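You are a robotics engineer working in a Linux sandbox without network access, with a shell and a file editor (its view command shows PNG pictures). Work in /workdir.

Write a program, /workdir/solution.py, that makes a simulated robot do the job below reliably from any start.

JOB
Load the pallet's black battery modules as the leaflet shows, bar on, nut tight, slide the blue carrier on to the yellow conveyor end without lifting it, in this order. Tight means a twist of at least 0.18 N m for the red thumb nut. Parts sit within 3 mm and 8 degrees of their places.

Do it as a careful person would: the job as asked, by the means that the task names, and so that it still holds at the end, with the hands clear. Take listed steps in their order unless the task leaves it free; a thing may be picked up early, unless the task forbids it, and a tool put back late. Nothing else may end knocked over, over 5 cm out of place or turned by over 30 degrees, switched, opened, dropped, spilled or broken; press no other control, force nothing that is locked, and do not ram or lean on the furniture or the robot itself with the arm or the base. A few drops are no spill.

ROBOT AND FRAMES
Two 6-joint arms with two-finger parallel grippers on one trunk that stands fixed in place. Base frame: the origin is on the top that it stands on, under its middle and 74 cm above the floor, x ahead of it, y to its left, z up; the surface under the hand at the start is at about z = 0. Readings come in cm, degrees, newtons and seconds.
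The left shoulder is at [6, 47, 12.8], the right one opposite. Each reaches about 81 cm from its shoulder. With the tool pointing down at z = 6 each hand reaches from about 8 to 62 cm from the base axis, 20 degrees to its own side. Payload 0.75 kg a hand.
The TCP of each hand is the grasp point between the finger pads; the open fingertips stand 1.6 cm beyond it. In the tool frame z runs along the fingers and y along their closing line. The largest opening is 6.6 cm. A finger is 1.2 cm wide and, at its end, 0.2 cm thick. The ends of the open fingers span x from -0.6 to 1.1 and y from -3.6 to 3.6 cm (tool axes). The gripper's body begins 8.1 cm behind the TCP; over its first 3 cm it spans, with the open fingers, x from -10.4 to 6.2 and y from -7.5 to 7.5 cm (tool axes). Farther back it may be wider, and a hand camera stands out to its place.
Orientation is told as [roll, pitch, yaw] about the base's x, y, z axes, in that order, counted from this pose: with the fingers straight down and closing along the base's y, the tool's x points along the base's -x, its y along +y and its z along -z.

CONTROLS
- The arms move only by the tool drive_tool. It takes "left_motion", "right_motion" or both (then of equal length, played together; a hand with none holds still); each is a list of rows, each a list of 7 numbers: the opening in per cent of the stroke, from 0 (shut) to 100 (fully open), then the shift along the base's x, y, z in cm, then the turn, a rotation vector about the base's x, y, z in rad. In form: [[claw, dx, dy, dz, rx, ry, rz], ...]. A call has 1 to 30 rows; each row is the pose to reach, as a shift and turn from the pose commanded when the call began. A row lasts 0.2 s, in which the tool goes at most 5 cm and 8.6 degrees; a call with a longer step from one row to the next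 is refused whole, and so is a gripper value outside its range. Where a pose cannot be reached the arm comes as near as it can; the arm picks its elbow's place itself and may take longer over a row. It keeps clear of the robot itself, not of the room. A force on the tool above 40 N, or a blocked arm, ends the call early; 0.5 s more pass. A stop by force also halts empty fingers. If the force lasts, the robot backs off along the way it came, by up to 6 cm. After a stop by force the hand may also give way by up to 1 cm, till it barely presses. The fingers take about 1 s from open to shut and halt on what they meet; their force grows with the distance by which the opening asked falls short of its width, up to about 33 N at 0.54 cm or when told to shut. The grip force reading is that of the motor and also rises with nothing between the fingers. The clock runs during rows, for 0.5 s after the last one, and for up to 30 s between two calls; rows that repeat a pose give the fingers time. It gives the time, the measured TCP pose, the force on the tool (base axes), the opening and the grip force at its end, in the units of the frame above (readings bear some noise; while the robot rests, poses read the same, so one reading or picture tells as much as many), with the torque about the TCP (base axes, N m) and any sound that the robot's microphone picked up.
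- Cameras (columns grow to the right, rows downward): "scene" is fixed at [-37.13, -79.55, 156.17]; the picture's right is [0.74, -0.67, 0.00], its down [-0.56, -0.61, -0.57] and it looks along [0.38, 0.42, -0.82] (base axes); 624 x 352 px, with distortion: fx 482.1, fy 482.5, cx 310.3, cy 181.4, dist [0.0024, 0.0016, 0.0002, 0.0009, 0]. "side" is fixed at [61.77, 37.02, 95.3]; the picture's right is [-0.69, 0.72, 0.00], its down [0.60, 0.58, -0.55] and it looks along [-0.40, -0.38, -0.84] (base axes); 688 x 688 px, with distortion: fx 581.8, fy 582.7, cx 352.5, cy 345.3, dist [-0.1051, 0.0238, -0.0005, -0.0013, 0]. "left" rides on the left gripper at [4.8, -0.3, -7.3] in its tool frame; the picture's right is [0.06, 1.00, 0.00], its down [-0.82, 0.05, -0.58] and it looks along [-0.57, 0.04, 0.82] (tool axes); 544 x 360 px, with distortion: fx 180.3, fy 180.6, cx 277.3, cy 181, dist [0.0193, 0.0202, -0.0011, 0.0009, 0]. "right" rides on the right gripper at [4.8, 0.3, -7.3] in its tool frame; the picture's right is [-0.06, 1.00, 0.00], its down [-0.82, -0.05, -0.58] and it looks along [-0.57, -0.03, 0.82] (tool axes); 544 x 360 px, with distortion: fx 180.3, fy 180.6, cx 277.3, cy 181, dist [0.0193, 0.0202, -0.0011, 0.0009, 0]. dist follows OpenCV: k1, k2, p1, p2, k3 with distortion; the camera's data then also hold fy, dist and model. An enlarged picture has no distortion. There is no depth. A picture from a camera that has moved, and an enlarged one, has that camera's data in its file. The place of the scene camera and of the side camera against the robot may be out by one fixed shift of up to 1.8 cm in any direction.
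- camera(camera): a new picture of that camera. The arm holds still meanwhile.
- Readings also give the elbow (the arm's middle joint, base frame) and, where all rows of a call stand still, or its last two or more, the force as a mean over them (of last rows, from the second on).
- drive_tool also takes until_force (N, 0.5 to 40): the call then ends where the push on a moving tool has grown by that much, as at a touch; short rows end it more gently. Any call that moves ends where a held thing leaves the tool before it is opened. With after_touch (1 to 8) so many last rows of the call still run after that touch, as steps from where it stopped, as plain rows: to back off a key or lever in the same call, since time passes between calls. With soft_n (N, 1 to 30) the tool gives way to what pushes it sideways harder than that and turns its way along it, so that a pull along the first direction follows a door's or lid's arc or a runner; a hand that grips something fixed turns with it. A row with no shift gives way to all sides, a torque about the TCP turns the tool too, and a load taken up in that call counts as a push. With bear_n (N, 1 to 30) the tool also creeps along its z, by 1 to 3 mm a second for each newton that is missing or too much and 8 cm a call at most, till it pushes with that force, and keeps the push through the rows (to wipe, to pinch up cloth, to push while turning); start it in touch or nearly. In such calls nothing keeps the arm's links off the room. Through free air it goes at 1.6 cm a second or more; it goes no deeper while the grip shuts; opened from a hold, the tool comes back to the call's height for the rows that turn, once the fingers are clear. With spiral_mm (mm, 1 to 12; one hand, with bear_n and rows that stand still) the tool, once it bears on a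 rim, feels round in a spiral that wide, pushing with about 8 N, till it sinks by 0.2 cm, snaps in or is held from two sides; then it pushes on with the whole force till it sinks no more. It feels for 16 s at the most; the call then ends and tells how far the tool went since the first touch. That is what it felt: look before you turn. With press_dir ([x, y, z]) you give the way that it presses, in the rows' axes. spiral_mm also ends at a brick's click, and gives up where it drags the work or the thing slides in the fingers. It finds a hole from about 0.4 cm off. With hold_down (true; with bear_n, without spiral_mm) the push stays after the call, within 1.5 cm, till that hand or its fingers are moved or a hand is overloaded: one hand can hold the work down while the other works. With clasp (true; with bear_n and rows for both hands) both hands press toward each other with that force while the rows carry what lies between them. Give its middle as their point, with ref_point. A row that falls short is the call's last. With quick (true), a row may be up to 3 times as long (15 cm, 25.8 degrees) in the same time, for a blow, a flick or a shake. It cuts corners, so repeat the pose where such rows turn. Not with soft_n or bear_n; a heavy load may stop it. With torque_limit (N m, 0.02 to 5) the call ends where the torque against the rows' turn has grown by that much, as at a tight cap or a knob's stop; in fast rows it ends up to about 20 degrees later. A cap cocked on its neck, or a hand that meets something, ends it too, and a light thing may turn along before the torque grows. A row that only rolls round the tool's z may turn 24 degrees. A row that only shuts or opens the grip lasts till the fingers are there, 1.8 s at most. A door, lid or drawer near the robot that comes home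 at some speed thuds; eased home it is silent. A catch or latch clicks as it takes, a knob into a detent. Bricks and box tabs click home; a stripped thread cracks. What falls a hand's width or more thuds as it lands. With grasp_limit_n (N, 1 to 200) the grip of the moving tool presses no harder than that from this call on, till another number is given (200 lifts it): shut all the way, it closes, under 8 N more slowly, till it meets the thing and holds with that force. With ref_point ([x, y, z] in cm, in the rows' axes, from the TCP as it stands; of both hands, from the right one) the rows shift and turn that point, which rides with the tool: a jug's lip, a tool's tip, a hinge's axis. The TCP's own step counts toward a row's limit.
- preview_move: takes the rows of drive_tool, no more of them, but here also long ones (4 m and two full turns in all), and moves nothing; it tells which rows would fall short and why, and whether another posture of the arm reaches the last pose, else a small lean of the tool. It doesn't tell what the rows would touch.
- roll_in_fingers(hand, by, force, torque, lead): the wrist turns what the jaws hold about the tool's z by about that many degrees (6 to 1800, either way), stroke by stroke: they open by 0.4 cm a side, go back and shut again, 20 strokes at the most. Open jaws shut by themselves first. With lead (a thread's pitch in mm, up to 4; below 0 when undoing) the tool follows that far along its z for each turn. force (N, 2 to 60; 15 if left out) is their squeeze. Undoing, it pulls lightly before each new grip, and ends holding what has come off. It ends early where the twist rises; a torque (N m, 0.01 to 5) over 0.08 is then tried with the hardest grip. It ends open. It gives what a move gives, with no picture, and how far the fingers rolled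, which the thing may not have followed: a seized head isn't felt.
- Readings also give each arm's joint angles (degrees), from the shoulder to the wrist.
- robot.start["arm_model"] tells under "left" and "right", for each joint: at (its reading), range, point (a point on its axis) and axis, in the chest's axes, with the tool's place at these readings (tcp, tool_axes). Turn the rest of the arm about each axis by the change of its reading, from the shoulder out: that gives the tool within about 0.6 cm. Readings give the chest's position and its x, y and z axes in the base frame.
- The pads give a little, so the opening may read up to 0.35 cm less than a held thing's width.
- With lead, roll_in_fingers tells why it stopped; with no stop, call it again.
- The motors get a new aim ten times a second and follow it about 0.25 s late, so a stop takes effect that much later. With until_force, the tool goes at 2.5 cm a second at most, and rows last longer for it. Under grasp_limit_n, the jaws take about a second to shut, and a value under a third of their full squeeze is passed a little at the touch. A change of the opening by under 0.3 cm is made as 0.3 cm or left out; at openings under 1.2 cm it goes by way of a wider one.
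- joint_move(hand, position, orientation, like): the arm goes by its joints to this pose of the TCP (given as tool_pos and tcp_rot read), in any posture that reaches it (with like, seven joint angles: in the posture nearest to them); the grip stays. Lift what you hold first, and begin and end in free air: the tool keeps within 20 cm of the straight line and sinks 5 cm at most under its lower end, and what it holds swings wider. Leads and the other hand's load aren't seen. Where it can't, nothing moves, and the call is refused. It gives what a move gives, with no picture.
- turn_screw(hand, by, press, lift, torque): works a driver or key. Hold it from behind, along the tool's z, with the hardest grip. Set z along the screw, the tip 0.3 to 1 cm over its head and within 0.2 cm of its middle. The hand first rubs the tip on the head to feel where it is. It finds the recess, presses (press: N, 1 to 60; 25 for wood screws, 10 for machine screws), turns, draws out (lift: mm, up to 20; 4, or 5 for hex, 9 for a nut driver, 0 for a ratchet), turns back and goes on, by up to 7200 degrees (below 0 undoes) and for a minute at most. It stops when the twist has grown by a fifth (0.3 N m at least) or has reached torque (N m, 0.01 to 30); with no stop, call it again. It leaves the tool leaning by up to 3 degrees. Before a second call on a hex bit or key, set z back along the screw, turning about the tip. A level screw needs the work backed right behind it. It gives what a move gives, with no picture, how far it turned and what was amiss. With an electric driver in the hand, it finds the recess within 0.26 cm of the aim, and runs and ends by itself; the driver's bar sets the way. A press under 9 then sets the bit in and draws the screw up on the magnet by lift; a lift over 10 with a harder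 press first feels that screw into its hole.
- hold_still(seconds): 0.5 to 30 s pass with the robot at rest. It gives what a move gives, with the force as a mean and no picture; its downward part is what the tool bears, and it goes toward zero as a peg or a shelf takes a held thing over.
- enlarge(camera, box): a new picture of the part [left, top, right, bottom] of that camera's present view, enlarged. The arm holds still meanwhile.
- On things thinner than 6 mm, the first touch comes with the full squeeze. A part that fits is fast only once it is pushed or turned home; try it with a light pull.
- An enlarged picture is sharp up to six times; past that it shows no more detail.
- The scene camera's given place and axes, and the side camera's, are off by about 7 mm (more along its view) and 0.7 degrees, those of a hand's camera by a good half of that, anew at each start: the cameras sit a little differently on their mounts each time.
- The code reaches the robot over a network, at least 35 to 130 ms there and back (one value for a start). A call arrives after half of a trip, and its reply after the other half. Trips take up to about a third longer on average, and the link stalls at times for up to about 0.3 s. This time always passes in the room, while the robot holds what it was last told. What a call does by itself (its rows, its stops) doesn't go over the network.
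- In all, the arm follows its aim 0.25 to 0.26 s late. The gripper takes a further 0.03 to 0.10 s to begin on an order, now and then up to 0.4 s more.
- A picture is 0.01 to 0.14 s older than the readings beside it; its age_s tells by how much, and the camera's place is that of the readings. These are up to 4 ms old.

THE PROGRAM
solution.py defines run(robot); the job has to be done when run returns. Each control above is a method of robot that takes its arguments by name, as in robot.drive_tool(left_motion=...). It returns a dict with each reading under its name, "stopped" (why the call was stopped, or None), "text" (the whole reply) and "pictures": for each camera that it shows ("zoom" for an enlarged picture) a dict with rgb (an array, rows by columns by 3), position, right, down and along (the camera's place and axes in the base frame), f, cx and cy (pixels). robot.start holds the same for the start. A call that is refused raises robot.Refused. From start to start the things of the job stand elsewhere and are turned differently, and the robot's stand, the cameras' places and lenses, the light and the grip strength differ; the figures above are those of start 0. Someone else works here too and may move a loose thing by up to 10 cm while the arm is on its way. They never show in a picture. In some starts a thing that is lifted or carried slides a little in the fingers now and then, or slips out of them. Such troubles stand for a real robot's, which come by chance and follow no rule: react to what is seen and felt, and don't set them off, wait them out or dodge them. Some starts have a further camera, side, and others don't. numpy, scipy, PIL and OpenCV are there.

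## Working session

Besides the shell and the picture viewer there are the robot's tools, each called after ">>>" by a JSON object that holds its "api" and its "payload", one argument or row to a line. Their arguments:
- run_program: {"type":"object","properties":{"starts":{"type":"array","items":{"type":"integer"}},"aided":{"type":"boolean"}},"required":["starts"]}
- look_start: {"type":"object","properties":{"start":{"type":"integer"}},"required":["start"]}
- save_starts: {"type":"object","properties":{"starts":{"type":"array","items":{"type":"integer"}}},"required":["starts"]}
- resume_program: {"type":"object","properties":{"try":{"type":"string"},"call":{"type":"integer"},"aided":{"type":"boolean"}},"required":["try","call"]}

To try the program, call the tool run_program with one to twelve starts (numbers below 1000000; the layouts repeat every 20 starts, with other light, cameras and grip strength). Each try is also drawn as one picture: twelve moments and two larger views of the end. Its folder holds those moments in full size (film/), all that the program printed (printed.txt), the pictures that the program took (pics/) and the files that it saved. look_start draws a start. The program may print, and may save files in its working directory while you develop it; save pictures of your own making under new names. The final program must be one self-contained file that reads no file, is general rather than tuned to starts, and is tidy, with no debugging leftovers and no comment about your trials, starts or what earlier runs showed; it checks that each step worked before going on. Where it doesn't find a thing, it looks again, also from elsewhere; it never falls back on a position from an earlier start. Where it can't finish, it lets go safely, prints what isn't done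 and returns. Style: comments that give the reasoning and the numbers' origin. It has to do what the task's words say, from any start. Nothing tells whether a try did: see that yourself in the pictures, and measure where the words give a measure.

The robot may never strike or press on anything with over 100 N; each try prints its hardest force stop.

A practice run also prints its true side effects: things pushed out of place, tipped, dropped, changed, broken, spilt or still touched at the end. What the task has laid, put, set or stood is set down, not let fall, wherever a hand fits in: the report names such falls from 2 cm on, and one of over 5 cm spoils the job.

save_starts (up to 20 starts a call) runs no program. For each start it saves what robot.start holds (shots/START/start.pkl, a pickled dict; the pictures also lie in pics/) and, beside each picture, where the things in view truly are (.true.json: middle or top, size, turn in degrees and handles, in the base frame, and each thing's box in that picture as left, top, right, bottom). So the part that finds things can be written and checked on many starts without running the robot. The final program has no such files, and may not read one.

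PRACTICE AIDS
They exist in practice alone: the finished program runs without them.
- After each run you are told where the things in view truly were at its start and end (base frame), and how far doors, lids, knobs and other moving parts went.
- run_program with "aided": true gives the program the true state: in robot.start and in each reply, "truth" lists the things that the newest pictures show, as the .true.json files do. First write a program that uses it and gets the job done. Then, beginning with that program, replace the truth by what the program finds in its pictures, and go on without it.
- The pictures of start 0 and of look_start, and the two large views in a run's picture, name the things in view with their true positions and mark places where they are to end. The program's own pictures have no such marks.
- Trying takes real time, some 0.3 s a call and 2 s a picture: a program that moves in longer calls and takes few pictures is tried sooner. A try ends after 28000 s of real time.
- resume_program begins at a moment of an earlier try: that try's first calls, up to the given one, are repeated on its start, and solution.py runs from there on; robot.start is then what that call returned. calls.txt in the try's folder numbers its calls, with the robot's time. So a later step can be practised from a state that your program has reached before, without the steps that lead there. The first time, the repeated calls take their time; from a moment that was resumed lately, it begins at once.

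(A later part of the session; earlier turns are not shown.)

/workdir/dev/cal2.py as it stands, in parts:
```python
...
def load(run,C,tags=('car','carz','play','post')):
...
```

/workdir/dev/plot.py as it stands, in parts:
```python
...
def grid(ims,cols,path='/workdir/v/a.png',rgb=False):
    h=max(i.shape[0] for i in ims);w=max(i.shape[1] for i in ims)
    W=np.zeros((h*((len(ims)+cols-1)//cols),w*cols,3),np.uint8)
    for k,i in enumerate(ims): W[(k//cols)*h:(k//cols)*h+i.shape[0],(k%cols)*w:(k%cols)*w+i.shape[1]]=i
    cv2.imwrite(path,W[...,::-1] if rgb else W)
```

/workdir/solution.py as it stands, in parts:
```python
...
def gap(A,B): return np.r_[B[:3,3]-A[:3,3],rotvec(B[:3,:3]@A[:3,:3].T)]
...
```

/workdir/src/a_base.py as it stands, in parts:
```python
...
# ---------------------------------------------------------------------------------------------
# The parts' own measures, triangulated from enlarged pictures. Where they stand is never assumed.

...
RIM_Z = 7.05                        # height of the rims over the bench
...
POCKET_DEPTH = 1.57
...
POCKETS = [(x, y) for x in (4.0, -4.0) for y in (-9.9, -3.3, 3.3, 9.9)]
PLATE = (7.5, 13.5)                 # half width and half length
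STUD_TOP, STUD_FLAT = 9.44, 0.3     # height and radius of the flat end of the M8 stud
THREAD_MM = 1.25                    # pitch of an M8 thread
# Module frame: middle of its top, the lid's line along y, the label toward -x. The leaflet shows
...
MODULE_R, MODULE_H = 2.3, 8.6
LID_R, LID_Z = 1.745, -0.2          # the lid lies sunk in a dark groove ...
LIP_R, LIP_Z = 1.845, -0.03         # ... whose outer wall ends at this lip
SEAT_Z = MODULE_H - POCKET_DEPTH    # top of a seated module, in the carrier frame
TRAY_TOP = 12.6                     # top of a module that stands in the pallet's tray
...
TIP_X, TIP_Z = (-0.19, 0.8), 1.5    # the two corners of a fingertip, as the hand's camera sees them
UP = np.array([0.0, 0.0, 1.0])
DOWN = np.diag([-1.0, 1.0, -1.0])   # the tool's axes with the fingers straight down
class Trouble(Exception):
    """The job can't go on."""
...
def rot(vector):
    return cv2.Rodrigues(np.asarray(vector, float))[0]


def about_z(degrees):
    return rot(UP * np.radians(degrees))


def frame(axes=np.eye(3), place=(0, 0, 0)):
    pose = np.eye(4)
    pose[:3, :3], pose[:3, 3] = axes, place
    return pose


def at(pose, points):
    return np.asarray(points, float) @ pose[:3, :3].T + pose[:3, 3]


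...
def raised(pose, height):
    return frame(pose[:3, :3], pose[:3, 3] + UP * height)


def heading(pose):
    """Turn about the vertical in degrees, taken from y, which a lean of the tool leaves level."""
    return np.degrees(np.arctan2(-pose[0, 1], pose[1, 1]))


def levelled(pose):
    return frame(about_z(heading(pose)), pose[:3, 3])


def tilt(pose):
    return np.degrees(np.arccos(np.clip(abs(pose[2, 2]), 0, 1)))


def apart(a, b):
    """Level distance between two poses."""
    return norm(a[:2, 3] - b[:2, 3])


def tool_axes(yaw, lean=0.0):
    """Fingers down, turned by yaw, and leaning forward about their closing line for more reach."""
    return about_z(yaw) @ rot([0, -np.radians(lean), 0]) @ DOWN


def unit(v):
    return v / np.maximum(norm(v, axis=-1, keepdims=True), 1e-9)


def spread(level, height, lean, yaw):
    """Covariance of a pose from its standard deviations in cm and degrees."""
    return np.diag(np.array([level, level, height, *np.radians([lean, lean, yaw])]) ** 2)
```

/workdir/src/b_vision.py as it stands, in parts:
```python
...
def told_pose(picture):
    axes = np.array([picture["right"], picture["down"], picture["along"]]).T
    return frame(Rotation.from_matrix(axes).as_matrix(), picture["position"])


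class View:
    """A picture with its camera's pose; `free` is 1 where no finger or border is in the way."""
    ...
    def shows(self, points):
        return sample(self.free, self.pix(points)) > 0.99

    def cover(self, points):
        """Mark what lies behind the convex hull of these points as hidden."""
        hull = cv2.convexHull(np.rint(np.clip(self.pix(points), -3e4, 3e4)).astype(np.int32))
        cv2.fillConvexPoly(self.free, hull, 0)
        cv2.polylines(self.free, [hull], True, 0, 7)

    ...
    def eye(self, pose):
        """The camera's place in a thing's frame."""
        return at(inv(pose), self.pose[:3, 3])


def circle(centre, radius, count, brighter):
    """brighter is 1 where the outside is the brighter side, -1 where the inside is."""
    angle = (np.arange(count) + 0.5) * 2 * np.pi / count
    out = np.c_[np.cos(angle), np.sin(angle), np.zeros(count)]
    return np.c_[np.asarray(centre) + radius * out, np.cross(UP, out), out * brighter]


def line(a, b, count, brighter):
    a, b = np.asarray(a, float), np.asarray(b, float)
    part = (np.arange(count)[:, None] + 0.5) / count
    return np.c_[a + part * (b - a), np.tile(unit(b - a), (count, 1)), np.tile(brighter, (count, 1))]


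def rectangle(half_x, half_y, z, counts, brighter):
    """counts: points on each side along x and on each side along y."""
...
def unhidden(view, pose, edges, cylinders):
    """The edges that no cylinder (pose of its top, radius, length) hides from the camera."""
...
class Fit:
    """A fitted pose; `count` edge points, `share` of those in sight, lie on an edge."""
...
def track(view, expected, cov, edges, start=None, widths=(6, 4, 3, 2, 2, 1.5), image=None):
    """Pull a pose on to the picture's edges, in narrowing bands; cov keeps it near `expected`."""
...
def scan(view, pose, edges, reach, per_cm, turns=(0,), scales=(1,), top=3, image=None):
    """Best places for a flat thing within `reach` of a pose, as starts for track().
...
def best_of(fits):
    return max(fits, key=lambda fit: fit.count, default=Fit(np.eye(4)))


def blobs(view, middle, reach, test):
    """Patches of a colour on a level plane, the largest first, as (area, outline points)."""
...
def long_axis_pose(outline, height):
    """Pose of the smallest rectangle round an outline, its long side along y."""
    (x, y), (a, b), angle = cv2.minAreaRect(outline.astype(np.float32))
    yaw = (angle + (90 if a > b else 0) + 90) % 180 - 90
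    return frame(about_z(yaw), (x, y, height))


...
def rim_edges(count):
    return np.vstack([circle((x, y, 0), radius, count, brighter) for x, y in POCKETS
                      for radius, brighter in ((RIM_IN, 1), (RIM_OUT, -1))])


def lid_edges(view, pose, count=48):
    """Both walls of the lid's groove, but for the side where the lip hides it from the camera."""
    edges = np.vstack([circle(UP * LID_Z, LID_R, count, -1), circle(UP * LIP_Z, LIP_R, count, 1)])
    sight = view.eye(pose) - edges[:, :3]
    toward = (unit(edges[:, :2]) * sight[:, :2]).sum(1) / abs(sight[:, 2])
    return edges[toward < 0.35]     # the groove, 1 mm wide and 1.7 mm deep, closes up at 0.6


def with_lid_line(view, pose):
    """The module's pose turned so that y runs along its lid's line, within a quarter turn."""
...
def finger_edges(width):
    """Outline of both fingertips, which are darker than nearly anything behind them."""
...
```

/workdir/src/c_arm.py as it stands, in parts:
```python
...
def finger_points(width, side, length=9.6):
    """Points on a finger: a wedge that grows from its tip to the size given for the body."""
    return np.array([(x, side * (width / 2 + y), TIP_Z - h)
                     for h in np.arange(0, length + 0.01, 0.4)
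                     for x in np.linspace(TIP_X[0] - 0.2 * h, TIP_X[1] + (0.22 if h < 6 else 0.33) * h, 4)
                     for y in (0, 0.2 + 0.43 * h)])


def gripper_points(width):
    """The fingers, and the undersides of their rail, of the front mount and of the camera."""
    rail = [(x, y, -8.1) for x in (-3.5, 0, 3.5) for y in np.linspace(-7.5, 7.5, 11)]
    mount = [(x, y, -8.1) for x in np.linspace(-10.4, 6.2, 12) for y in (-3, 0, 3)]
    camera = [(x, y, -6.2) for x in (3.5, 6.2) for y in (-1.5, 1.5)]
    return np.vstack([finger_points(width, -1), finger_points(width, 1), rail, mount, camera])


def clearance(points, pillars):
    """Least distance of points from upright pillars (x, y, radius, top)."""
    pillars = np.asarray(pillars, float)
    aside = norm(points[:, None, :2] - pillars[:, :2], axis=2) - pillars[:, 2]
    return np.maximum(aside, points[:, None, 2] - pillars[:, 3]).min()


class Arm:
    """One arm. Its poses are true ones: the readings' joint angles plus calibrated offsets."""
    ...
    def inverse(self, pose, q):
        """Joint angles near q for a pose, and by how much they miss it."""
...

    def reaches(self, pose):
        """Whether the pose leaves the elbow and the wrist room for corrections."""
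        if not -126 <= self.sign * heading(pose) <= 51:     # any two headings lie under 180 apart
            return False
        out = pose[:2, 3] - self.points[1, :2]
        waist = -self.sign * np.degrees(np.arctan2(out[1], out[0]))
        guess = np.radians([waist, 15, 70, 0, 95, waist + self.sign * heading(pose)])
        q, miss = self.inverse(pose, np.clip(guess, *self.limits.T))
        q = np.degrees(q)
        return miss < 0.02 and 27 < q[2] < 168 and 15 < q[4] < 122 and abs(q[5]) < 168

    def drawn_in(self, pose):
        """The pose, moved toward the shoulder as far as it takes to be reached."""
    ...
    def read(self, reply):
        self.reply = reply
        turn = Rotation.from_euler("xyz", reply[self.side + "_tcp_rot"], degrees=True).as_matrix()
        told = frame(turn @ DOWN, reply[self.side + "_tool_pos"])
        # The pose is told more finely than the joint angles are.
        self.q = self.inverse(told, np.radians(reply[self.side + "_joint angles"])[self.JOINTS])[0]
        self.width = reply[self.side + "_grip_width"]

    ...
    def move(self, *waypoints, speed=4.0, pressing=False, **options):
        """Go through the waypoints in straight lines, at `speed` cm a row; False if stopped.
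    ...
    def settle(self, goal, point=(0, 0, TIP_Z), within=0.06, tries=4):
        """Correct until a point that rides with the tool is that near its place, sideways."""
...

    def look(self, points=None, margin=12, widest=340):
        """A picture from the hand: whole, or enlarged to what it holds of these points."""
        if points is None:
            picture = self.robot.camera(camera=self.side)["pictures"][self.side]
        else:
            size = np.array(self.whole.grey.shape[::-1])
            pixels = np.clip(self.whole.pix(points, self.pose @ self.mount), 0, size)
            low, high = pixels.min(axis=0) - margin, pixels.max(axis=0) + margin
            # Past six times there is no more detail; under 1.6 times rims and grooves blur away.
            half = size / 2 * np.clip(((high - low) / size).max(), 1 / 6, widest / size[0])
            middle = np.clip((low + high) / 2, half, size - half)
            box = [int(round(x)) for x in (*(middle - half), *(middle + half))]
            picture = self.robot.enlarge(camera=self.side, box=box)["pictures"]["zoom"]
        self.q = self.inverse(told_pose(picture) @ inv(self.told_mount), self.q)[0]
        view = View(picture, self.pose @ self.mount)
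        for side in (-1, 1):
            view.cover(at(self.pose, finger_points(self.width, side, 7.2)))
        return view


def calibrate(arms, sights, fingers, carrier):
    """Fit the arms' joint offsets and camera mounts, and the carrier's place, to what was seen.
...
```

View /workdir/v/b.png

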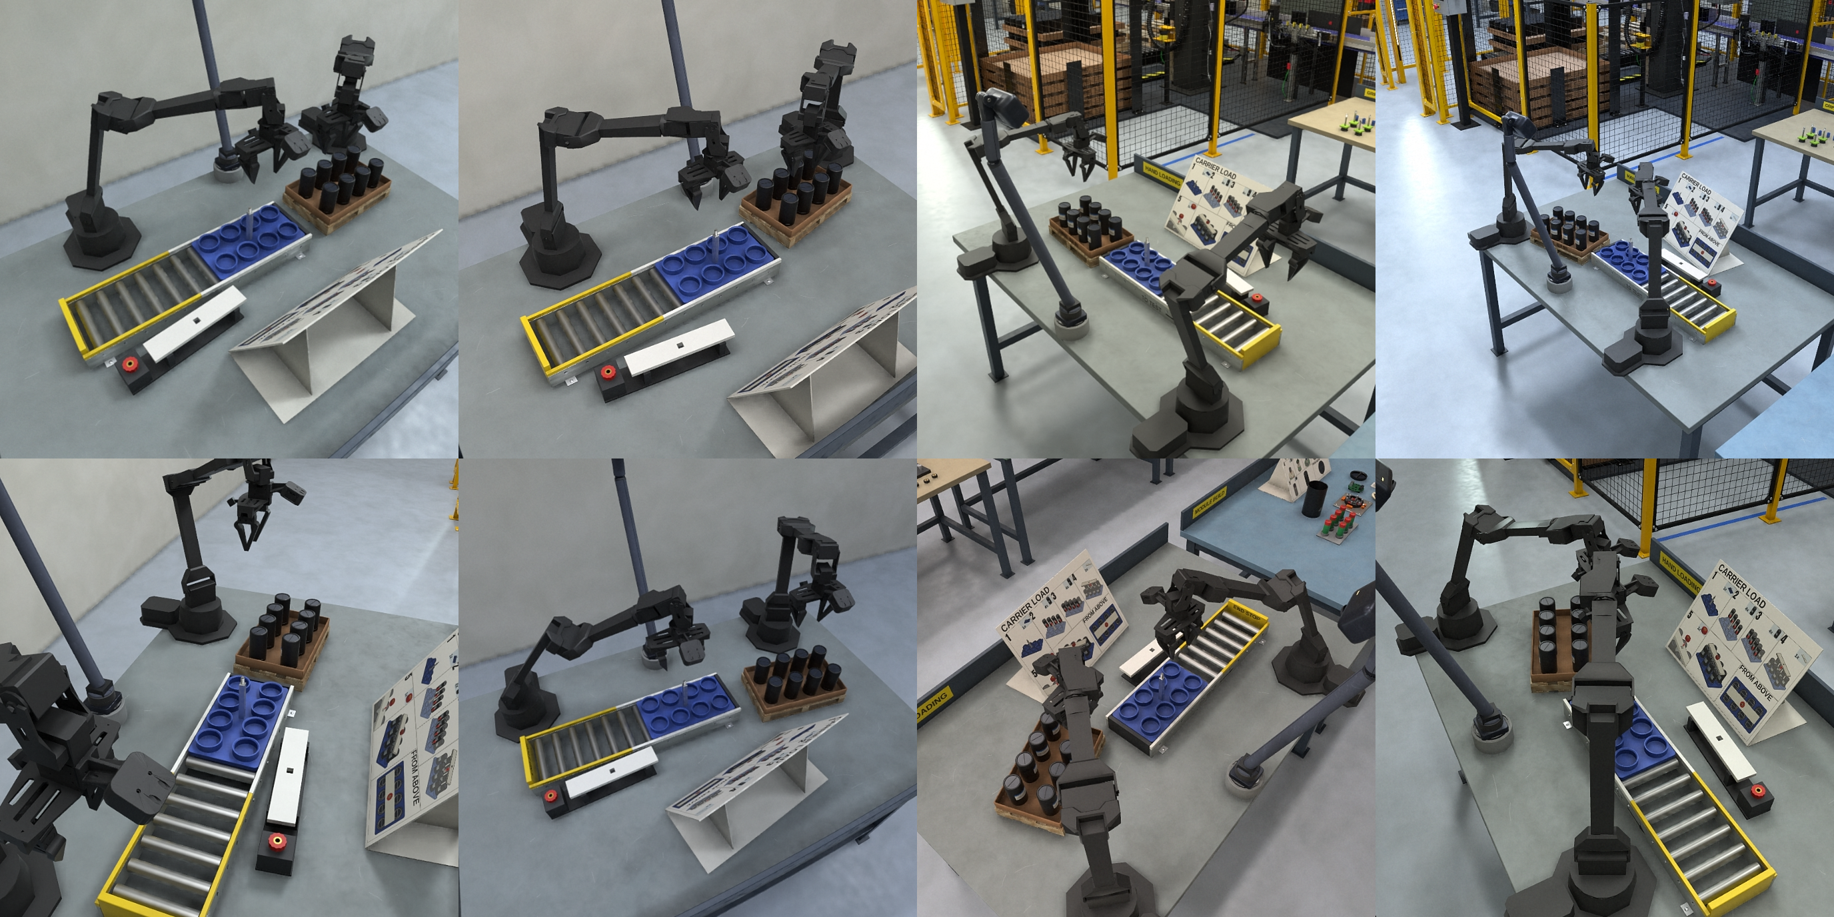

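```bash
cd /workdir && df -h . | tail -1 && nproc && cat > src/d_cell.py <<'E'
# ---------------------------------------------------------------------------------------------
# The work cell: what stands where, and how the hands get about in it

class Cell:
    FREE_Z = RIM_Z + STUD_TOP + TIP_Z + 2.0     # at this height an empty hand clears everything
    # Places from which a hand looks at the carrier to calibrate itself: cm back toward the
    # shoulder, cm aside, height, lean, roll and twist. They differ in every joint.
    STANCES = [(6, 0, 29, 12, 0, 0), (2, 6, 22, 4, -10, 40), (20, 0, 23, 28, 0, 0),
               (3, -6, 23, 16, 12, -25), (0, 0, 22, 0, 0, 10), (10, 5, 27, 20, -12, 25),
               (8, -4, 25, 10, 6, -10)]

    def __init__(self, robot):
        self.robot = robot
        self.arms = self.left, self.right = Arm(robot, "left"), Arm(robot, "right")
        self.carrier = None
        self.loose = []         # poses of the modules that stand outside the carrier
        self.loaded = []        # numbers of the filled pockets

    def seat(self, pocket, carrier=None):
        return (self.carrier if carrier is None else carrier) @ frame(place=(*POCKETS[pocket], SEAT_Z))

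    def cylinders(self):
        """All that stands up from the bench, as (pose of the top, radius, length)."""
        modules = self.loose + [self.seat(pocket) for pocket in self.loaded]
        post = (raised(self.carrier, STUD_TOP), POST_R, STUD_TOP + POCKET_DEPTH)
        return [post] + [(module, MODULE_R, MODULE_H) for module in modules]

    def pillars(self, but=None):
        return [(*top[:2, 3], radius, top[2, 3]) for top, radius, _ in self.cylinders()
                if but is None or apart(top, but) > 1.5]

    def park(self, arm):
        """Fold an arm up in front of its own shoulder, out of the other's way."""
        home = frame(DOWN, arm.points[1] * [1, 1, 0] + (19, -6 * arm.sign, 27))
        if apart(arm.pose, home) > 3:
            self.travel(arm, home, self.FREE_Z)

    def travel(self, arm, goal, height):
        """Straight up to the height, across, and straight down to the goal."""
        start = arm.pose
        path = [raised(pose, height - pose[2, 3]) for pose in (start, goal) if pose[2, 3] < height - 0.3]
        return arm.move(*path, goal)

    def go(self, arm, goal, height=FREE_Z):
        self.park(self.right if arm is self.left else self.left)
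        return self.travel(arm, goal, height)

    def stance(self, arm, point, back, aside, height, lean=0, roll=0, twist=0):
        """A pose from which the hand's camera faces a point, or None."""
        out = unit((point - arm.points[1]) * [1, 1, 0])
        place = point * [1, 1, 0] - back * out + aside * arm.sign * np.cross(out, UP) + height * UP
        yaw = np.degrees(np.arctan2(out[1], out[0])) - arm.sign * twist
        yaw = arm.sign * np.clip(arm.sign * yaw, -120, 45)
        axes = about_z(yaw) @ rot([np.radians(-roll * arm.sign), 0, 0]) @ tool_axes(0, lean)
        return arm.drawn_in(frame(axes, place))

    def overviews(self, arm, bearings):
        """Whole pictures of the bench: from high up by a hand, then by the fixed cameras."""
        for bearing in bearings:
            point = arm.points[1] + about_z(-arm.sign * bearing)[:, 0] * 32
            self.go(arm, self.stance(arm, point, 0, 0, 32, 15))
            yield arm.look()
        self.park(arm)
        for name in ("side", "scene"):
            if name in self.robot.start["pictures"]:
                picture = self.robot.camera(camera=name)["pictures"][name]
                yield View(picture, told_pose(picture))

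    def patches(self, arm, bearings, colour, height, least):
        """Poses of the patches of a colour that have at least that area, from view after view."""
        for view in self.overviews(arm, bearings):
            for area, outline in blobs(view, (35, 0, height), 70, colour)[:3]:
                pose = long_axis_pose(outline, height)
                if area > least and any(norm(pose[:2, 3] - a.points[1, :2]) < 62 for a in self.arms):
                    yield pose

    def sight_carrier(self, arm, guess, stance, reach):
        """Fit the carrier's rims as an uncalibrated arm sees them; None if they aren't there."""
        pose = self.stance(arm, guess[:3, 3], *stance)
        if pose is None or not self.go(arm, pose):
            return None
        view = arm.look(at(guess, rectangle(*PLATE, 0, (3, 5), 1)[:, :3]), margin=10 + 3 * reach)
        # Up to 6 degrees of error in the camera's aim make the carrier look 12 % nearer or farther.
        starts = scan(view, guess, rim_edges(20), reach, 8, range(-9, 10, 3),
                      np.linspace(0.88, 1.12, 7), top=4)
        fit = best_of(track(view, start, spread(2, 2, 5, 5), rim_edges(40), widths=(6, 5, 4, 3, 3, 2, 2, 1.5))
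                      for start in starts)
        if fit.share < 0.5 or fit.count < 180:
            return None
        return arm, arm.q, inv(view.pose) @ fit.pose, fit.weight

    def sight_fingers(self, arm):
        """The tool's pose in the camera's frame, from the fingertips; None if they don't show."""
        edges = finger_edges(arm.width)
        view = arm.look(at(arm.pose, edges[:, :3]), past_fingers=False)
        fit = track(view, arm.pose, spread(0.4, 0.4, 0.7, 0.7), edges,
                    widths=(30, 20, 12, 8, 5, 3, 2, 2))
        return inv(view.pose) @ fit.pose if fit.share > 0.6 else None

    def get_ready(self):
        """Find the carrier, and calibrate both arms on it."""
        for arm in self.arms:
            self.park(arm)
        for patch in self.patches(self.left, (65, 85, 40), is_blue, RIM_Z - 1, 60):
            guess = frame(place=(*patch[:2, 3], RIM_Z))     # the conveyor runs across the bench
            first = min(self.arms, key=lambda arm: norm(guess[:3, 3] - arm.points[1]))
            sight = self.sight_carrier(first, guess, self.STANCES[0], 9)
            if sight:
                break
        else:
            raise Trouble("the carrier isn't to be seen")
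        sights, fingers = [sight], {}
        self.carrier, _ = calibrate([first], sights, fingers, guess)
        for arm in sorted(self.arms, key=lambda arm: arm is not first):
            for stance in self.STANCES[arm is first:]:
                known = [sight for sight in sights if sight[0] is arm]
                if len(known) >= 5 and arm in fingers:
                    break
                sight = self.sight_carrier(arm, self.carrier, stance, 3 if known else 6)
                if sight:
                    sights.append(sight)
                    if arm not in fingers and (seen := self.sight_fingers(arm)) is not None:
                        fingers[arm] = seen
                    self.carrier, misfit = calibrate(self.arms, sights, fingers, self.carrier)
            if sum(sight[0] is arm for sight in sights) < 3:
                raise Trouble(f"the {arm.side} hand's camera doesn't make out the carrier")
        print(f"Calibrated on {len(sights)} pictures, with a misfit of {misfit:.1f} sigma.")

    def see_carrier(self, view, hiding=()):
        """The carrier's pose as this view has it, or None. It may have rolled along the conveyor."""
        cov = spread(0.3, 0.15, 0.3, 0.5)
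        edges = unhidden(view, self.carrier, rim_edges(60), self.cylinders() + list(hiding))
        edges = edges[view.shows(at(self.carrier, edges[:, :3]))]
        if len(edges) < 30:
            return None
        starts = [self.carrier] + scan(view, self.carrier, edges, 2.5, 12, top=2)
        fit = best_of(track(view, start, cov, edges, widths=(4, 3, 2, 2, 1.5)) for start in starts)
        if fit.share < 0.5 or fit.count < 25:
            return None
        self.carrier = frame(about_z(heading(fit.pose)), (*fit.pose[:2, 3], RIM_Z))
        return fit.pose


E
cat > src/e_job.py <<'E'
# ---------------------------------------------------------------------------------------------
# The job

class Job(Cell):
    GRIP_DEPTH = 2.5        # of the fingertips below a module's top: their wedge still fits in a row
    MODULE_OPENING = 2 * MODULE_R + 0.9
    HOVER = 1.3             # a carried part waits this far above its place for the last look

    # ----- Modules

    def find_lid(self, view, expected, reach, cov, scales=(1,)):
        """A module's pose near the expected one, or None."""
        starts = scan(view, expected, lid_edges(view, expected, 32), reach, 24, scales=scales, top=2)
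        fit = best_of(track(view, start, cov, lid_edges(view, start)) for start in starts)
        return with_lid_line(view, fit.pose) if fit.share > 0.6 and fit.count > 25 else None

    def note_modules(self, view, middle, reach, top=TRAY_TOP):
        """Bring the list of loose modules up to date with what this view shows round a point."""
        plane = frame(place=(*middle[:2], top))
        ring = np.vstack([circle(UP * LID_Z, LID_R, 24, -1), circle(UP * LIP_Z, LIP_R, 24, 1)])
        seen = []
        for start in scan(view, plane, ring, reach, 14, top=14):
            fit = track(view, start, spread(0.5, 0.2, 0.5, 0.1), lid_edges(view, start, 72))
            known = seen + [top for top, _, _ in self.cylinders()[1 + len(self.loose):]]
            if fit.share > 0.7 and fit.count > 40 and all(apart(fit.pose, other) > 3 for other in known):
                seen.append(with_lid_line(view, levelled(fit.pose)))
        self.loose = seen + [old for old in self.loose if all(apart(old, new) > 4 for new in seen)]
        return seen

    def survey(self):
        """Find the pallet by its brown tray, and look at it from above for modules."""
        arm = self.left
        for tray in self.patches(arm, (35, 0, 70), is_brown, 5, 80):
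            for along in (-6, 6):
                middle = at(tray, (0, along, 0))
                pose = arm.drawn_in(frame(tool_axes(0, 8), middle * [1, 1, 0] + (0, 0, 25)))
                if pose is not None and self.go(arm, pose):
                    view = arm.look(circle((*middle[:2], TRAY_TOP), 10, 12, 1)[:, :3], margin=0)
                    self.note_modules(view, middle, 14)
            if self.loose:
                return
        raise Trouble("no module is left in sight")

    def carry_height(self, source, target):
        """Height for a module's top at which it clears all that stands near its way."""
        way = np.linspace(source[:3, 3], target[:3, 3], 60)
        tops = [top for x, y, radius, top in self.pillars(source)
                if norm(way[:, :2] - (x, y), axis=1).min() < radius + MODULE_R + 1.5]
        return max(tops + [RIM_Z]) + 1.8 + MODULE_H

    def plan(self, arm, source, target):
        """The tool's pose in the module's frame with most room at both ends; None if out of reach."""
        points = gripper_points(self.MODULE_OPENING)
        pillars, height = self.pillars(source), self.carry_height(source, target)
        options = []
        for lean in (0, 6, 12, 18):
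            for yaw in range(-180, 180, 6):
                axes = tool_axes(yaw, lean)
                grip = frame(axes, -UP * self.GRIP_DEPTH - axes @ (PAD_X, 0, TIP_Z))
                ends = [source @ grip, target @ grip]
                if all(arm.may_reach(end) for end in ends):
                    room = min(clearance(at(end, points), pillars) for end in ends)
                    twist = sum(abs(heading(end) + 40 * arm.sign) for end in ends)
                    if room > 0.2:
                        options.append((3 * max(0.9 - room, 0) + 0.06 * lean + 0.002 * twist, grip))
        for _, grip in sorted(options, key=lambda option: option[0]):
            if all(arm.reaches(raised(end, up) @ grip) for end in (target, source)
                   for up in (height - end[2, 3], 0)):
                return grip
        return None

    def bench_place(self):
        """A free spot that both arms reach, between the mast and the conveyor."""
        spots = [frame(place=((MAST_R + self.carrier[0, 3] - RAIL_X) / 2 + 2, y, MODULE_H))
                 for y in (-3, -5, -1, -7, 1, 3)]
        return max(spots, key=lambda spot: min([apart(spot, module) for module in self.loose] + [13]))

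    def take_module(self, arm, module, target):
        """Look at a module from just above and grasp it. Gives its pose in the tool frame, or None."""
        grip = self.plan(arm, module, target)
        if grip is None:
            return None
        arm.opening = self.MODULE_OPENING
        self.go(arm, raised(module @ grip, self.GRIP_DEPTH + 2))
        view = arm.look(at(module, circle(UP * 0, 8, 12, 1)[:, :3]), margin=0)
        self.loose = [other for other in self.loose if other is not module]
        seen = self.note_modules(view, module[:3, 3], 11, module[2, 3])
        if not any(apart(module, other) < 1 for other in seen):
            return None
        module = min(seen, key=lambda other: apart(module, other))
        tool = module @ grip
        if clearance(at(tool, gripper_points(self.MODULE_OPENING)), self.pillars(module)) < 0.1:
            return None
        if arm.move(raised(tool, self.GRIP_DEPTH + 0.7), tool, speed=2.5) and arm.settle(tool, within=0.2):
            in_hand = inv(arm.pose) @ module
            arm.grip(2 * MODULE_R - SQUEEZE)
            if arm.holds(2 * MODULE_R):
                self.loose = [other for other in self.loose if other is not module]
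                return in_hand
        arm.grip(self.MODULE_OPENING)
        return None

    def see_held_module(self, arm, in_hand, points=np.zeros((0, 3))):
        lid = at(arm.pose @ in_hand, circle(UP * 0, MODULE_R, 8, 1)[:, :3])
        view = arm.look(np.vstack([lid, points]))
        module = self.find_lid(view, arm.pose @ in_hand, 1.5, spread(0.5, 0.7, 6, 0.1),
                               np.linspace(0.8, 1.1, 7))
        return view, module

    def put_module(self, arm, in_hand, target, pocket=None):
        """Carry the held module to a pocket or a spot on the bench, and set it down there."""
        bottom = (0, 0, -MODULE_H)
        rise = self.HOVER + (0 if pocket is None else POCKET_DEPTH)
        module = arm.pose @ in_hand
        height = self.carry_height(module, target) + arm.pose[2, 3] - module[2, 3]
        self.go(arm, raised(target, rise) @ inv(in_hand), height)
        for _ in range(3):
            if not arm.holds(2 * MODULE_R):
                return False
            around = np.zeros((0, 3)) if pocket is None else at(target, circle(-UP * SEAT_Z, 7, 8, 1)[:, :3])
            view, module = self.see_held_module(arm, in_hand, around)
            if module is not None:
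                in_hand = inv(arm.pose) @ module
            if pocket is not None:
                carrier = self.see_carrier(view, [(arm.pose @ in_hand, MODULE_R, MODULE_H)])
                target = self.seat(pocket, carrier)
            arm.settle(raised(target, rise - self.HOVER + 0.6) @ inv(in_hand), at(in_hand, bottom),
                       within=0.3 if pocket is None else 0.09)
            arm.move(raised(target, -0.25) @ inv(in_hand), speed=1.0, pressing=True)
            if pocket is None:
                break
            _, module = self.see_held_module(arm, in_hand)
            if module is not None and abs(module[2, 3] - target[2, 3]) < 0.5:
                break
            arm.move(raised(target, rise) @ inv(in_hand), speed=1.5)
        else:
            raise Trouble("a module won't go into its pocket")
        arm.grip(self.MODULE_OPENING)
        arm.move(raised(arm.pose, self.GRIP_DEPTH + 1.5), speed=2.5)
        if pocket is None:
            self.loose.append(target)
        else:
            self.loaded.append(pocket)
        return True

    def load_modules(self):
        for _ in range(40):
            empty = [pocket for pocket in range(len(POCKETS)) if pocket not in self.loaded]
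            if not empty:
                return
            if not self.loose:
                self.survey()
            pocket, seat = empty[0], self.seat(empty[0])
            module = min(self.loose, key=lambda module: (module[2, 3] > MODULE_H + 2, apart(module, seat)))
            # One arm takes it all the way if it can; else it changes hands on the bench.
            near = sorted(self.arms, key=lambda arm: norm(seat[:3, 3] - arm.points[1]))
            spot = self.bench_place()
            for arm, target, into in [(arm, seat, pocket) for arm in near] + [(self.left, spot, None)]:
                if self.plan(arm, module, target) is not None:
                    break
            else:
                raise Trouble("a module stands where no hand can take it")
            in_hand = self.take_module(arm, module, target)
            if in_hand is not None and not self.put_module(arm, in_hand, target, into):
                raise Trouble("a module slipped")
        raise Trouble("too many tries")


def run(robot):
    job = Job(robot)
    steps = [("finding the carrier", job.get_ready), ("loading the modules", job.load_modules)]
    for number, (_, step) in enumerate(steps):
        try:
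            step()
        except (Trouble, robot.Refused) as trouble:
            print(f"Stopped: {trouble}. Not done: {', '.join(name for name, _ in steps[number:])}.")
            break
    for arm in job.arms:
        job.park(arm)
E
python3 - <<'E'
import re
p='/workdir/src/a_base.py';s=open(p).read()
s=s.replace("THREAD_MM = 1.25 ","POST_R = 0.85                       # round the corners of the 1.2 cm square post\nRAIL_X = 8.5                        # the conveyor's outer half width\nTHREAD_MM = 1.25 ")
s=s.replace("UP = np.array","PAD_X = 0.3                         # the middle of a pad\nSQUEEZE = 0.9                       # asked this far under a thing's width, the grip is at its hardest\nMAST_R = 5.0                        # the foot of the robot's own mast, at the origin\nUP = np.array",1)
open(p,'w').write(s)
p='/workdir/src/c_arm.py';s=open(p).read()
s=s.replace('''    def reaches(self, pose):
        """Whether the pose leaves the elbow and the wrist room for corrections."""
        if not -126 <= self.sign * heading(pose) <= 51:     # any two headings lie under 180 apart
            return False
''','''    def may_reach(self, pose):
        """A quick test: the wrist, 20 cm behind the TCP, gets 60.6 cm from the shoulder at most."""
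        return (-126 <= self.sign * heading(pose) <= 51     # any two headings lie under 180 apart
                and norm(at(pose, (0, 0, -20)) - self.points[1]) < 60.6)

    def reaches(self, pose):
        """Whether the pose leaves the elbow and the wrist room for corrections."""
        if not self.may_reach(pose):
            return False
''')
s=s.replace('''    def look(self, points=None, margin=12, widest=340):''','''    def holds(self, width):
        return width - 0.55 < self.width < width + 0.3      # the pads give by up to 0.35 cm

    def look(self, points=None, margin=12, widest=340, past_fingers=True):''')
s=s.replace('''        for side in (-1, 1):
            view.cover(''','''        for side in (-1, 1) if past_fingers else ():
            view.cover(''')
open(p,'w').write(s)
E
cat > /tmp/a.py <<'E'
import pickle,numpy as np
s=pickle.load(open('/workdir/shots/0/start.pkl','rb'))
print(s.keys()); print(s['arm_model']['left'])
E
python3 /tmp/a.py
```

```text
/dev/vda        252G  1.8G   80G   3% /
2
dict_keys(['stopped', 'text', 't', 'left_tool_pos', 'left_tcp_rot', 'left_ft_force', 'left_torque', 'left_grip_width', 'left_finger_force', 'left_joint angles', 'left_elbow', 'right_tool_pos', 'right_tcp_rot', 'right_ft_force', 'right_torque', 'right_grip_width', 'right_finger_force', 'right_joint angles', 'right_elbow', 'chest position', 'chest axes', 'pictures', 'arm_model'])
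{'at': [49.4, 3.28, 0.0, 73.3, 0.02, 104.03, 49.37], 'range': [[-175.0, 175.0], [-104.0, 70.0], [0.0, 0.0], [2.0, 178.0], [-175.0, 175.0], [-105.0, 126.0], [-175.0, 175.0]], 'point': [[6.0, 47.0, -4.8], [6.0, 47.0, 0.0], [6.0, 47.0, 0.0], [10.99, 41.18, 29.61], [23.65, 26.41, 34.26], [29.98, 19.03, 36.58], [29.9, 19.11, 26.1]], 'axis': [[0.0, 0.0, -1.0], [0.7593, 0.6508, 0.0], [0.0, 0.0, 0.0], [0.7593, 0.6508, 0.0], [-0.633, 0.7385, -0.2321], [0.7593, 0.6507, -0.0003], [0.0071, -0.0078, 0.9999]], 'slides': [False, False, False, False, False, False, False], 'tcp': [29.84, 19.18, 16.6], 'tool_axes': [[-1.0, -0.0002, 0.0063], [-0.0002, 1.0, 0.0078], [-0.0063, 0.0078, -1.0]]}
```

```bash
cd /workdir && cat > build.sh <<'E'
#!/bin/bash
# build.sh [shim]  -> solution.py
cd /workdir
cat src/[a-z]_*.py > dev/sol.py
if [ -n "$1" ]; then cat dev/sol.py "$@" > solution.py; else cp dev/sol.py solution.py; fi
python3 -m py_compile solution.py
E
chmod +x build.sh && ./build.sh && cat > dev/t1.py <<'E'
import pickle,sys,time
sys.path.insert(0,'/workdir/dev')
from sol import *
from plot import grid
np.set_printoptions(precision=2,suppress=True,linewidth=170)
L=pickle.load(open('runs/006_start29/log.pkl','rb'));log=L['log']
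class R: start=L['start']
job=Job(R)
arms={'left':job.left,'right':job.right}
def setv(i,fing=True):
    e=log[i];arm=arms[e['side']];arm.read(e['read'])
    arm.q = arm.inverse(told_pose(e['pic']) @ inv(arm.told_mount), arm.q)[0]
    v=View(e['pic'],arm.pose@arm.mount)
    if fing:
        for s in(-1,1): v.cover(at(arm.pose,finger_points(arm.width,s,7.2)))
    return arm,v
def draw(v,pose,E):
    im=(v.rgb*(0.6+0.4*v.free[...,None])).astype(np.uint8).copy()
    for p in v.pix(at(pose,E[:,:3])): cv2.circle(im,(int(p[0]*16),int(p[1]*16)),12,(255,0,0),-1,cv2.LINE_AA,4)
    return im
for i in(0,1,36,37):
    arm,v=setv(i);print([(round(a),long_axis_pose(o,6)[:2,3]) for a,o in blobs(v,(35,0,6),70,is_blue)[:3]],[(round(a),long_axis_pose(o,6)[:2,3]) for a,o in blobs(v,(35,0,5),70,is_brown)[:3]])
guess=frame(place=(29,3,RIM_Z));ims=[];sights=[]
for i in(5,11,17,19,41,47,53,55):
    arm,v=setv(i);t=time.time()
    starts = scan(v, guess, rim_edges(20), 9, 8, range(-9, 10, 3),np.linspace(0.88, 1.12, 7), top=4)
    fits=[track(v, s, spread(2, 2, 5, 5), rim_edges(40), widths=(6, 5, 4, 3, 3, 2, 2, 1.5)) for s in starts]
    f=best_of(fits);print(i,[(x.count,round(x.share,2)) for x in fits],f.pose[:3,3],round(tilt(f.pose),1),round(time.time()-t,2))
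    ims.append(draw(v,f.pose,rim_edges(30)));sights.append((arm,arm.q,inv(v.pose)@f.pose,f.weight))
fingers={}
for i in(31,68):
    arm,v=setv(i,False)
    f=track(v, arm.pose, spread(0.4, 0.4, 0.7, 0.7), finger_edges(arm.width),widths=(30, 20, 12, 8, 5, 3, 2, 2))
    print('fing',f.count,f.share,gap(np.eye(4),inv(arm.pose)@f.pose));fingers[arm]=inv(v.pose)@f.pose
    ims.append(draw(v,f.pose,finger_edges(arm.width)))
t=time.time();job.carrier,rms=calibrate(job.arms,sights,fingers,guess);print(job.carrier[:3,3],heading(job.carrier),rms,time.time()-t)
for a in job.arms: print(np.degrees(a.offset),gap(a.told_mount,a.mount))
th=log[27]['truth'];th=th['things'] if isinstance(th,dict) else th
for t_ in th:
    if 'module' in t_['name']: print(t_['centre'],t_['yaw']+90)
for i in(27,29):
    arm,v=setv(i);t=time.time();job.loose=[]
    seen=job.note_modules(v,np.array([28,33,0.]),14)
    print(time.time()-t,[(m[:3,3],round(heading(m))) for m in seen])
    im=draw(v,np.eye(4),np.vstack([at(m,np.vstack([circle(UP*0,LIP_R,20,1),line((0,-1,-.2),(0,1,-.2),5,UP)])[:,:3]) for m in seen]));ims.append(im)
grid(ims,3,rgb=True)
E
python3 dev/t1.py
```

```text
Traceback (most recent call last):
  File "/workdir/dev/t1.py", line 8, in <module>
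    job=Job(R)
  File "/workdir/dev/sol.py", line 628, in __init__
    self.arms = self.left, self.right = Arm(robot, "left"), Arm(robot, "right")
                                        ~~~^^^^^^^^^^^^^^^
  File "/workdir/dev/sol.py", line 434, in __init__
    picture = robot.start["pictures"].get(side) or robot.camera(camera=side)["pictures"][side]
              ~~~~~~~~~~~^^^^^^^^^^^^
KeyError: 'pictures'
```

```bash
cd /workdir && sed -i "s/^class R: start=L\['start'\]/class R: start=dict(L['start'],pictures={})\nclass R2: pass\nfor sd,i in(('left',0),('right',36)): R.start['pictures'][sd]=log[i]['pic'];R.start.update({k:v for k,v in log[i]['read'].items() if k.startswith(sd)})/" dev/t1.py && python3 dev/t1.py
```

```text
[(361, array([26.59, -1.4 ])), (24, array([48.44,  4.63])), (8, array([40.62, 10.25]))] [(66, array([23.76, 27.32])), (12, array([28.14, 35.28])), (9, array([ 47.7 , -39.37]))]
[(405, array([26.13, -1.41])), (11, array([42.28, 23.59])), (4, array([ 39.54, -62.57]))] [(69, array([27.12, 26.  ])), (8, array([ 46.81, -38.7 ]))]
[(346, array([27.06,  2.59])), (11, array([49.4 ,  5.08])), (2, array([43.5 ,  6.12]))] [(287, array([31.03, 41.55])), (1, array([41.38, 50.5 ])), (1, array([47.12,  8.  ]))]
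[(166, array([26.75, -5.  ])), (24, array([51.27,  9.02])), (3, array([42.62,  3.  ]))] [(2, array([47.88,  8.38]))]
5 [(362, np.float64(0.98)), (366, np.float64(0.79)), (138, np.float64(0.36)), (213, np.float64(0.52))] [26.18  6.02  7.33] 3.6 0.2
11 [(448, np.float64(0.91)), (432, np.float64(0.69)), (314, np.float64(0.55)), (226, np.float64(0.61))] [26.16 -0.88  7.14] 3.2 0.2
17 [(359, np.float64(0.95)), (366, np.float64(0.74)), (323, np.float64(0.68)), (299, np.float64(0.77))] [26.16  5.85  7.52] 3.9 0.2
19 [(357, np.float64(0.98)), (360, np.float64(0.75)), (150, np.float64(0.33)), (118, np.float64(0.31))] [26.19  6.07  7.34] 3.8 0.21
41 [(340, np.float64(0.7)), (333, np.float64(0.93)), (174, np.float64(0.88)), (150, np.float64(0.38))] [26.83 -5.82  7.98] 2.3 0.21
47 [(386, np.float64(0.67)), (385, np.float64(0.87)), (240, np.float64(0.84)), (144, np.float64(0.29))] [26.29 -5.97  7.81] 3.0 0.2
53 [(469, np.float64(0.85)), (397, np.float64(0.74)), (345, np.float64(0.86)), (214, np.float64(0.58))] [26.26  1.06  7.67] 3.0 0.2
55 [(326, np.float64(0.73)), (317, np.float64(0.96)), (123, np.float64(0.33)), (159, np.float64(0.95))] [26.58 -5.99  7.8 ] 2.6 0.19
fing 84 1.0 [ 0.36 -0.04 -0.2   0.01  0.    0.01]
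fing 83 0.9880952380952381 [ 0.34  0.08 -0.67 -0.    0.    0.  ]
[23.26 -1.88  7.05] 5.8626156813929455 25.163562341943344 1.3966865539550781
[  9.31   8.71 -13.5   -1.07   6.96  12.74] [-2.71 -0.17  0.29 -0.04 -0.01 -0.  ]
[ 7.12  3.5  -4.99 -1.95  3.3  -1.09] [-1.75 -0.02  0.71  0.   -0.01 -0.  ]
[34.7, 47.2, 8.3] -20.0
[34.4, 40.4, 8.3] 29.0
[33.8, 33.7, 8.3] -39.0
[33.4, 26.9, 8.3] -6.0
[25.7, 47.6, 8.3] 11.0
[25.3, 40.9, 8.3] 2.0
[25.1, 34.1, 8.3] -20.0
[24.8, 27.2, 8.3] -30.0
0.14642667770385742 []Traceback (most recent call last):
  File "/workdir/dev/t1.py", line 47, in <module>
    im=draw(v,np.eye(4),np.vstack([at(m,np.vstack([circle(UP*0,LIP_R,20,1),line((0,-1,-.2),(0,1,-.2),5,UP)])[:,:3]) for m in seen]));ims.append(im)
                        ~~~~~~~~~^^^^^^^^^^^^^^^^^^^^^^^^^^^^^^^^^^^^^^^^^^^^^^^^^^^^^^^^^^^^^^^^^^^^^^^^^^^^^^^^^^^^^^^^^^^^^^^^^^
    return _nx.concatenate(arrs, 0, dtype=dtype, casting=casting)
           ~~~~~~~~~~~~~~~^^^^^^^^^^^^^^^^^^^^^^^^^^^^^^^^^^^^^^^
ValueError: need at least one array to concatenate
```

```bash
cd /workdir && python3 - <<'E'
p='/workdir/src/b_vision.py';s=open(p).read()
s=s.replace('''    return max(fits, key=lambda fit: fit.count, default=Fit(np.eye(4)))''','''    """Edges that are missed count against a fit: a row of pockets also fits one pocket further on."""
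    return max(fits, key=lambda fit: fit.count * (2 - 1 / max(fit.share, 0.5)), default=Fit(np.eye(4)))''')
open(p,'w').write(s)
E
./build.sh && python3 dev/t1.py | tail -26
```

```text
[(405, array([26.13, -1.41])), (11, array([42.28, 23.59])), (4, array([ 39.54, -62.57]))] [(69, array([27.12, 26.  ])), (8, array([ 46.81, -38.7 ]))]
[(346, array([27.06,  2.59])), (11, array([49.4 ,  5.08])), (2, array([43.5 ,  6.12]))] [(287, array([31.03, 41.55])), (1, array([41.38, 50.5 ])), (1, array([47.12,  8.  ]))]
[(166, array([26.75, -5.  ])), (24, array([51.27,  9.02])), (3, array([42.62,  3.  ]))] [(2, array([47.88,  8.38]))]
5 [(362, np.float64(0.98)), (366, np.float64(0.79)), (138, np.float64(0.36)), (213, np.float64(0.52))] [26.34 -0.57  7.56] 3.6 0.22
11 [(448, np.float64(0.91)), (432, np.float64(0.69)), (314, np.float64(0.55)), (226, np.float64(0.61))] [26.16 -0.88  7.14] 3.2 0.21
17 [(359, np.float64(0.95)), (366, np.float64(0.74)), (323, np.float64(0.68)), (299, np.float64(0.77))] [26.38 -0.74  7.82] 3.9 0.22
19 [(357, np.float64(0.98)), (360, np.float64(0.75)), (150, np.float64(0.33)), (118, np.float64(0.31))] [26.41 -0.52  7.61] 3.8 0.21
41 [(340, np.float64(0.7)), (333, np.float64(0.93)), (174, np.float64(0.88)), (150, np.float64(0.38))] [27.07  0.77  8.22] 2.3 0.2
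47 [(386, np.float64(0.67)), (385, np.float64(0.87)), (240, np.float64(0.84)), (144, np.float64(0.29))] [26.57  0.62  8.08] 2.9 0.2
53 [(469, np.float64(0.85)), (397, np.float64(0.74)), (345, np.float64(0.86)), (214, np.float64(0.58))] [26.26  1.06  7.67] 3.0 0.2
55 [(326, np.float64(0.73)), (317, np.float64(0.96)), (123, np.float64(0.33)), (159, np.float64(0.95))] [26.85  0.6   8.06] 2.5 0.19
fing 84 1.0 [ 0.36 -0.04 -0.2   0.01  0.    0.01]
fing 83 0.9880952380952381 [ 0.34  0.08 -0.67 -0.    0.    0.  ]
[27.15 -0.23  7.05] -0.26022030491501397 0.5016095942425638 0.3233013153076172
[ 1.22  0.39 -0.33 -3.07  0.6  -1.36] [-0.41 -0.08  0.2  -0.01  0.   -0.  ]
[ 0.43  0.18 -0.18 -1.95  1.74 -1.52] [-0.33 -0.06  0.7   0.   -0.01 -0.  ]
[34.7, 47.2, 8.3] -20.0
[34.4, 40.4, 8.3] 29.0
[33.8, 33.7, 8.3] -39.0
[33.4, 26.9, 8.3] -6.0
[25.7, 47.6, 8.3] 11.0
[25.3, 40.9, 8.3] 2.0
[25.1, 34.1, 8.3] -20.0
[24.8, 27.2, 8.3] -30.0
0.16574430465698242 [(array([24.97, 34.14, 12.74]), -20), (array([25.18, 40.88, 12.73]), 1)]
0.13870811462402344 [(array([25.18, 40.89, 12.73]), 2)]
```

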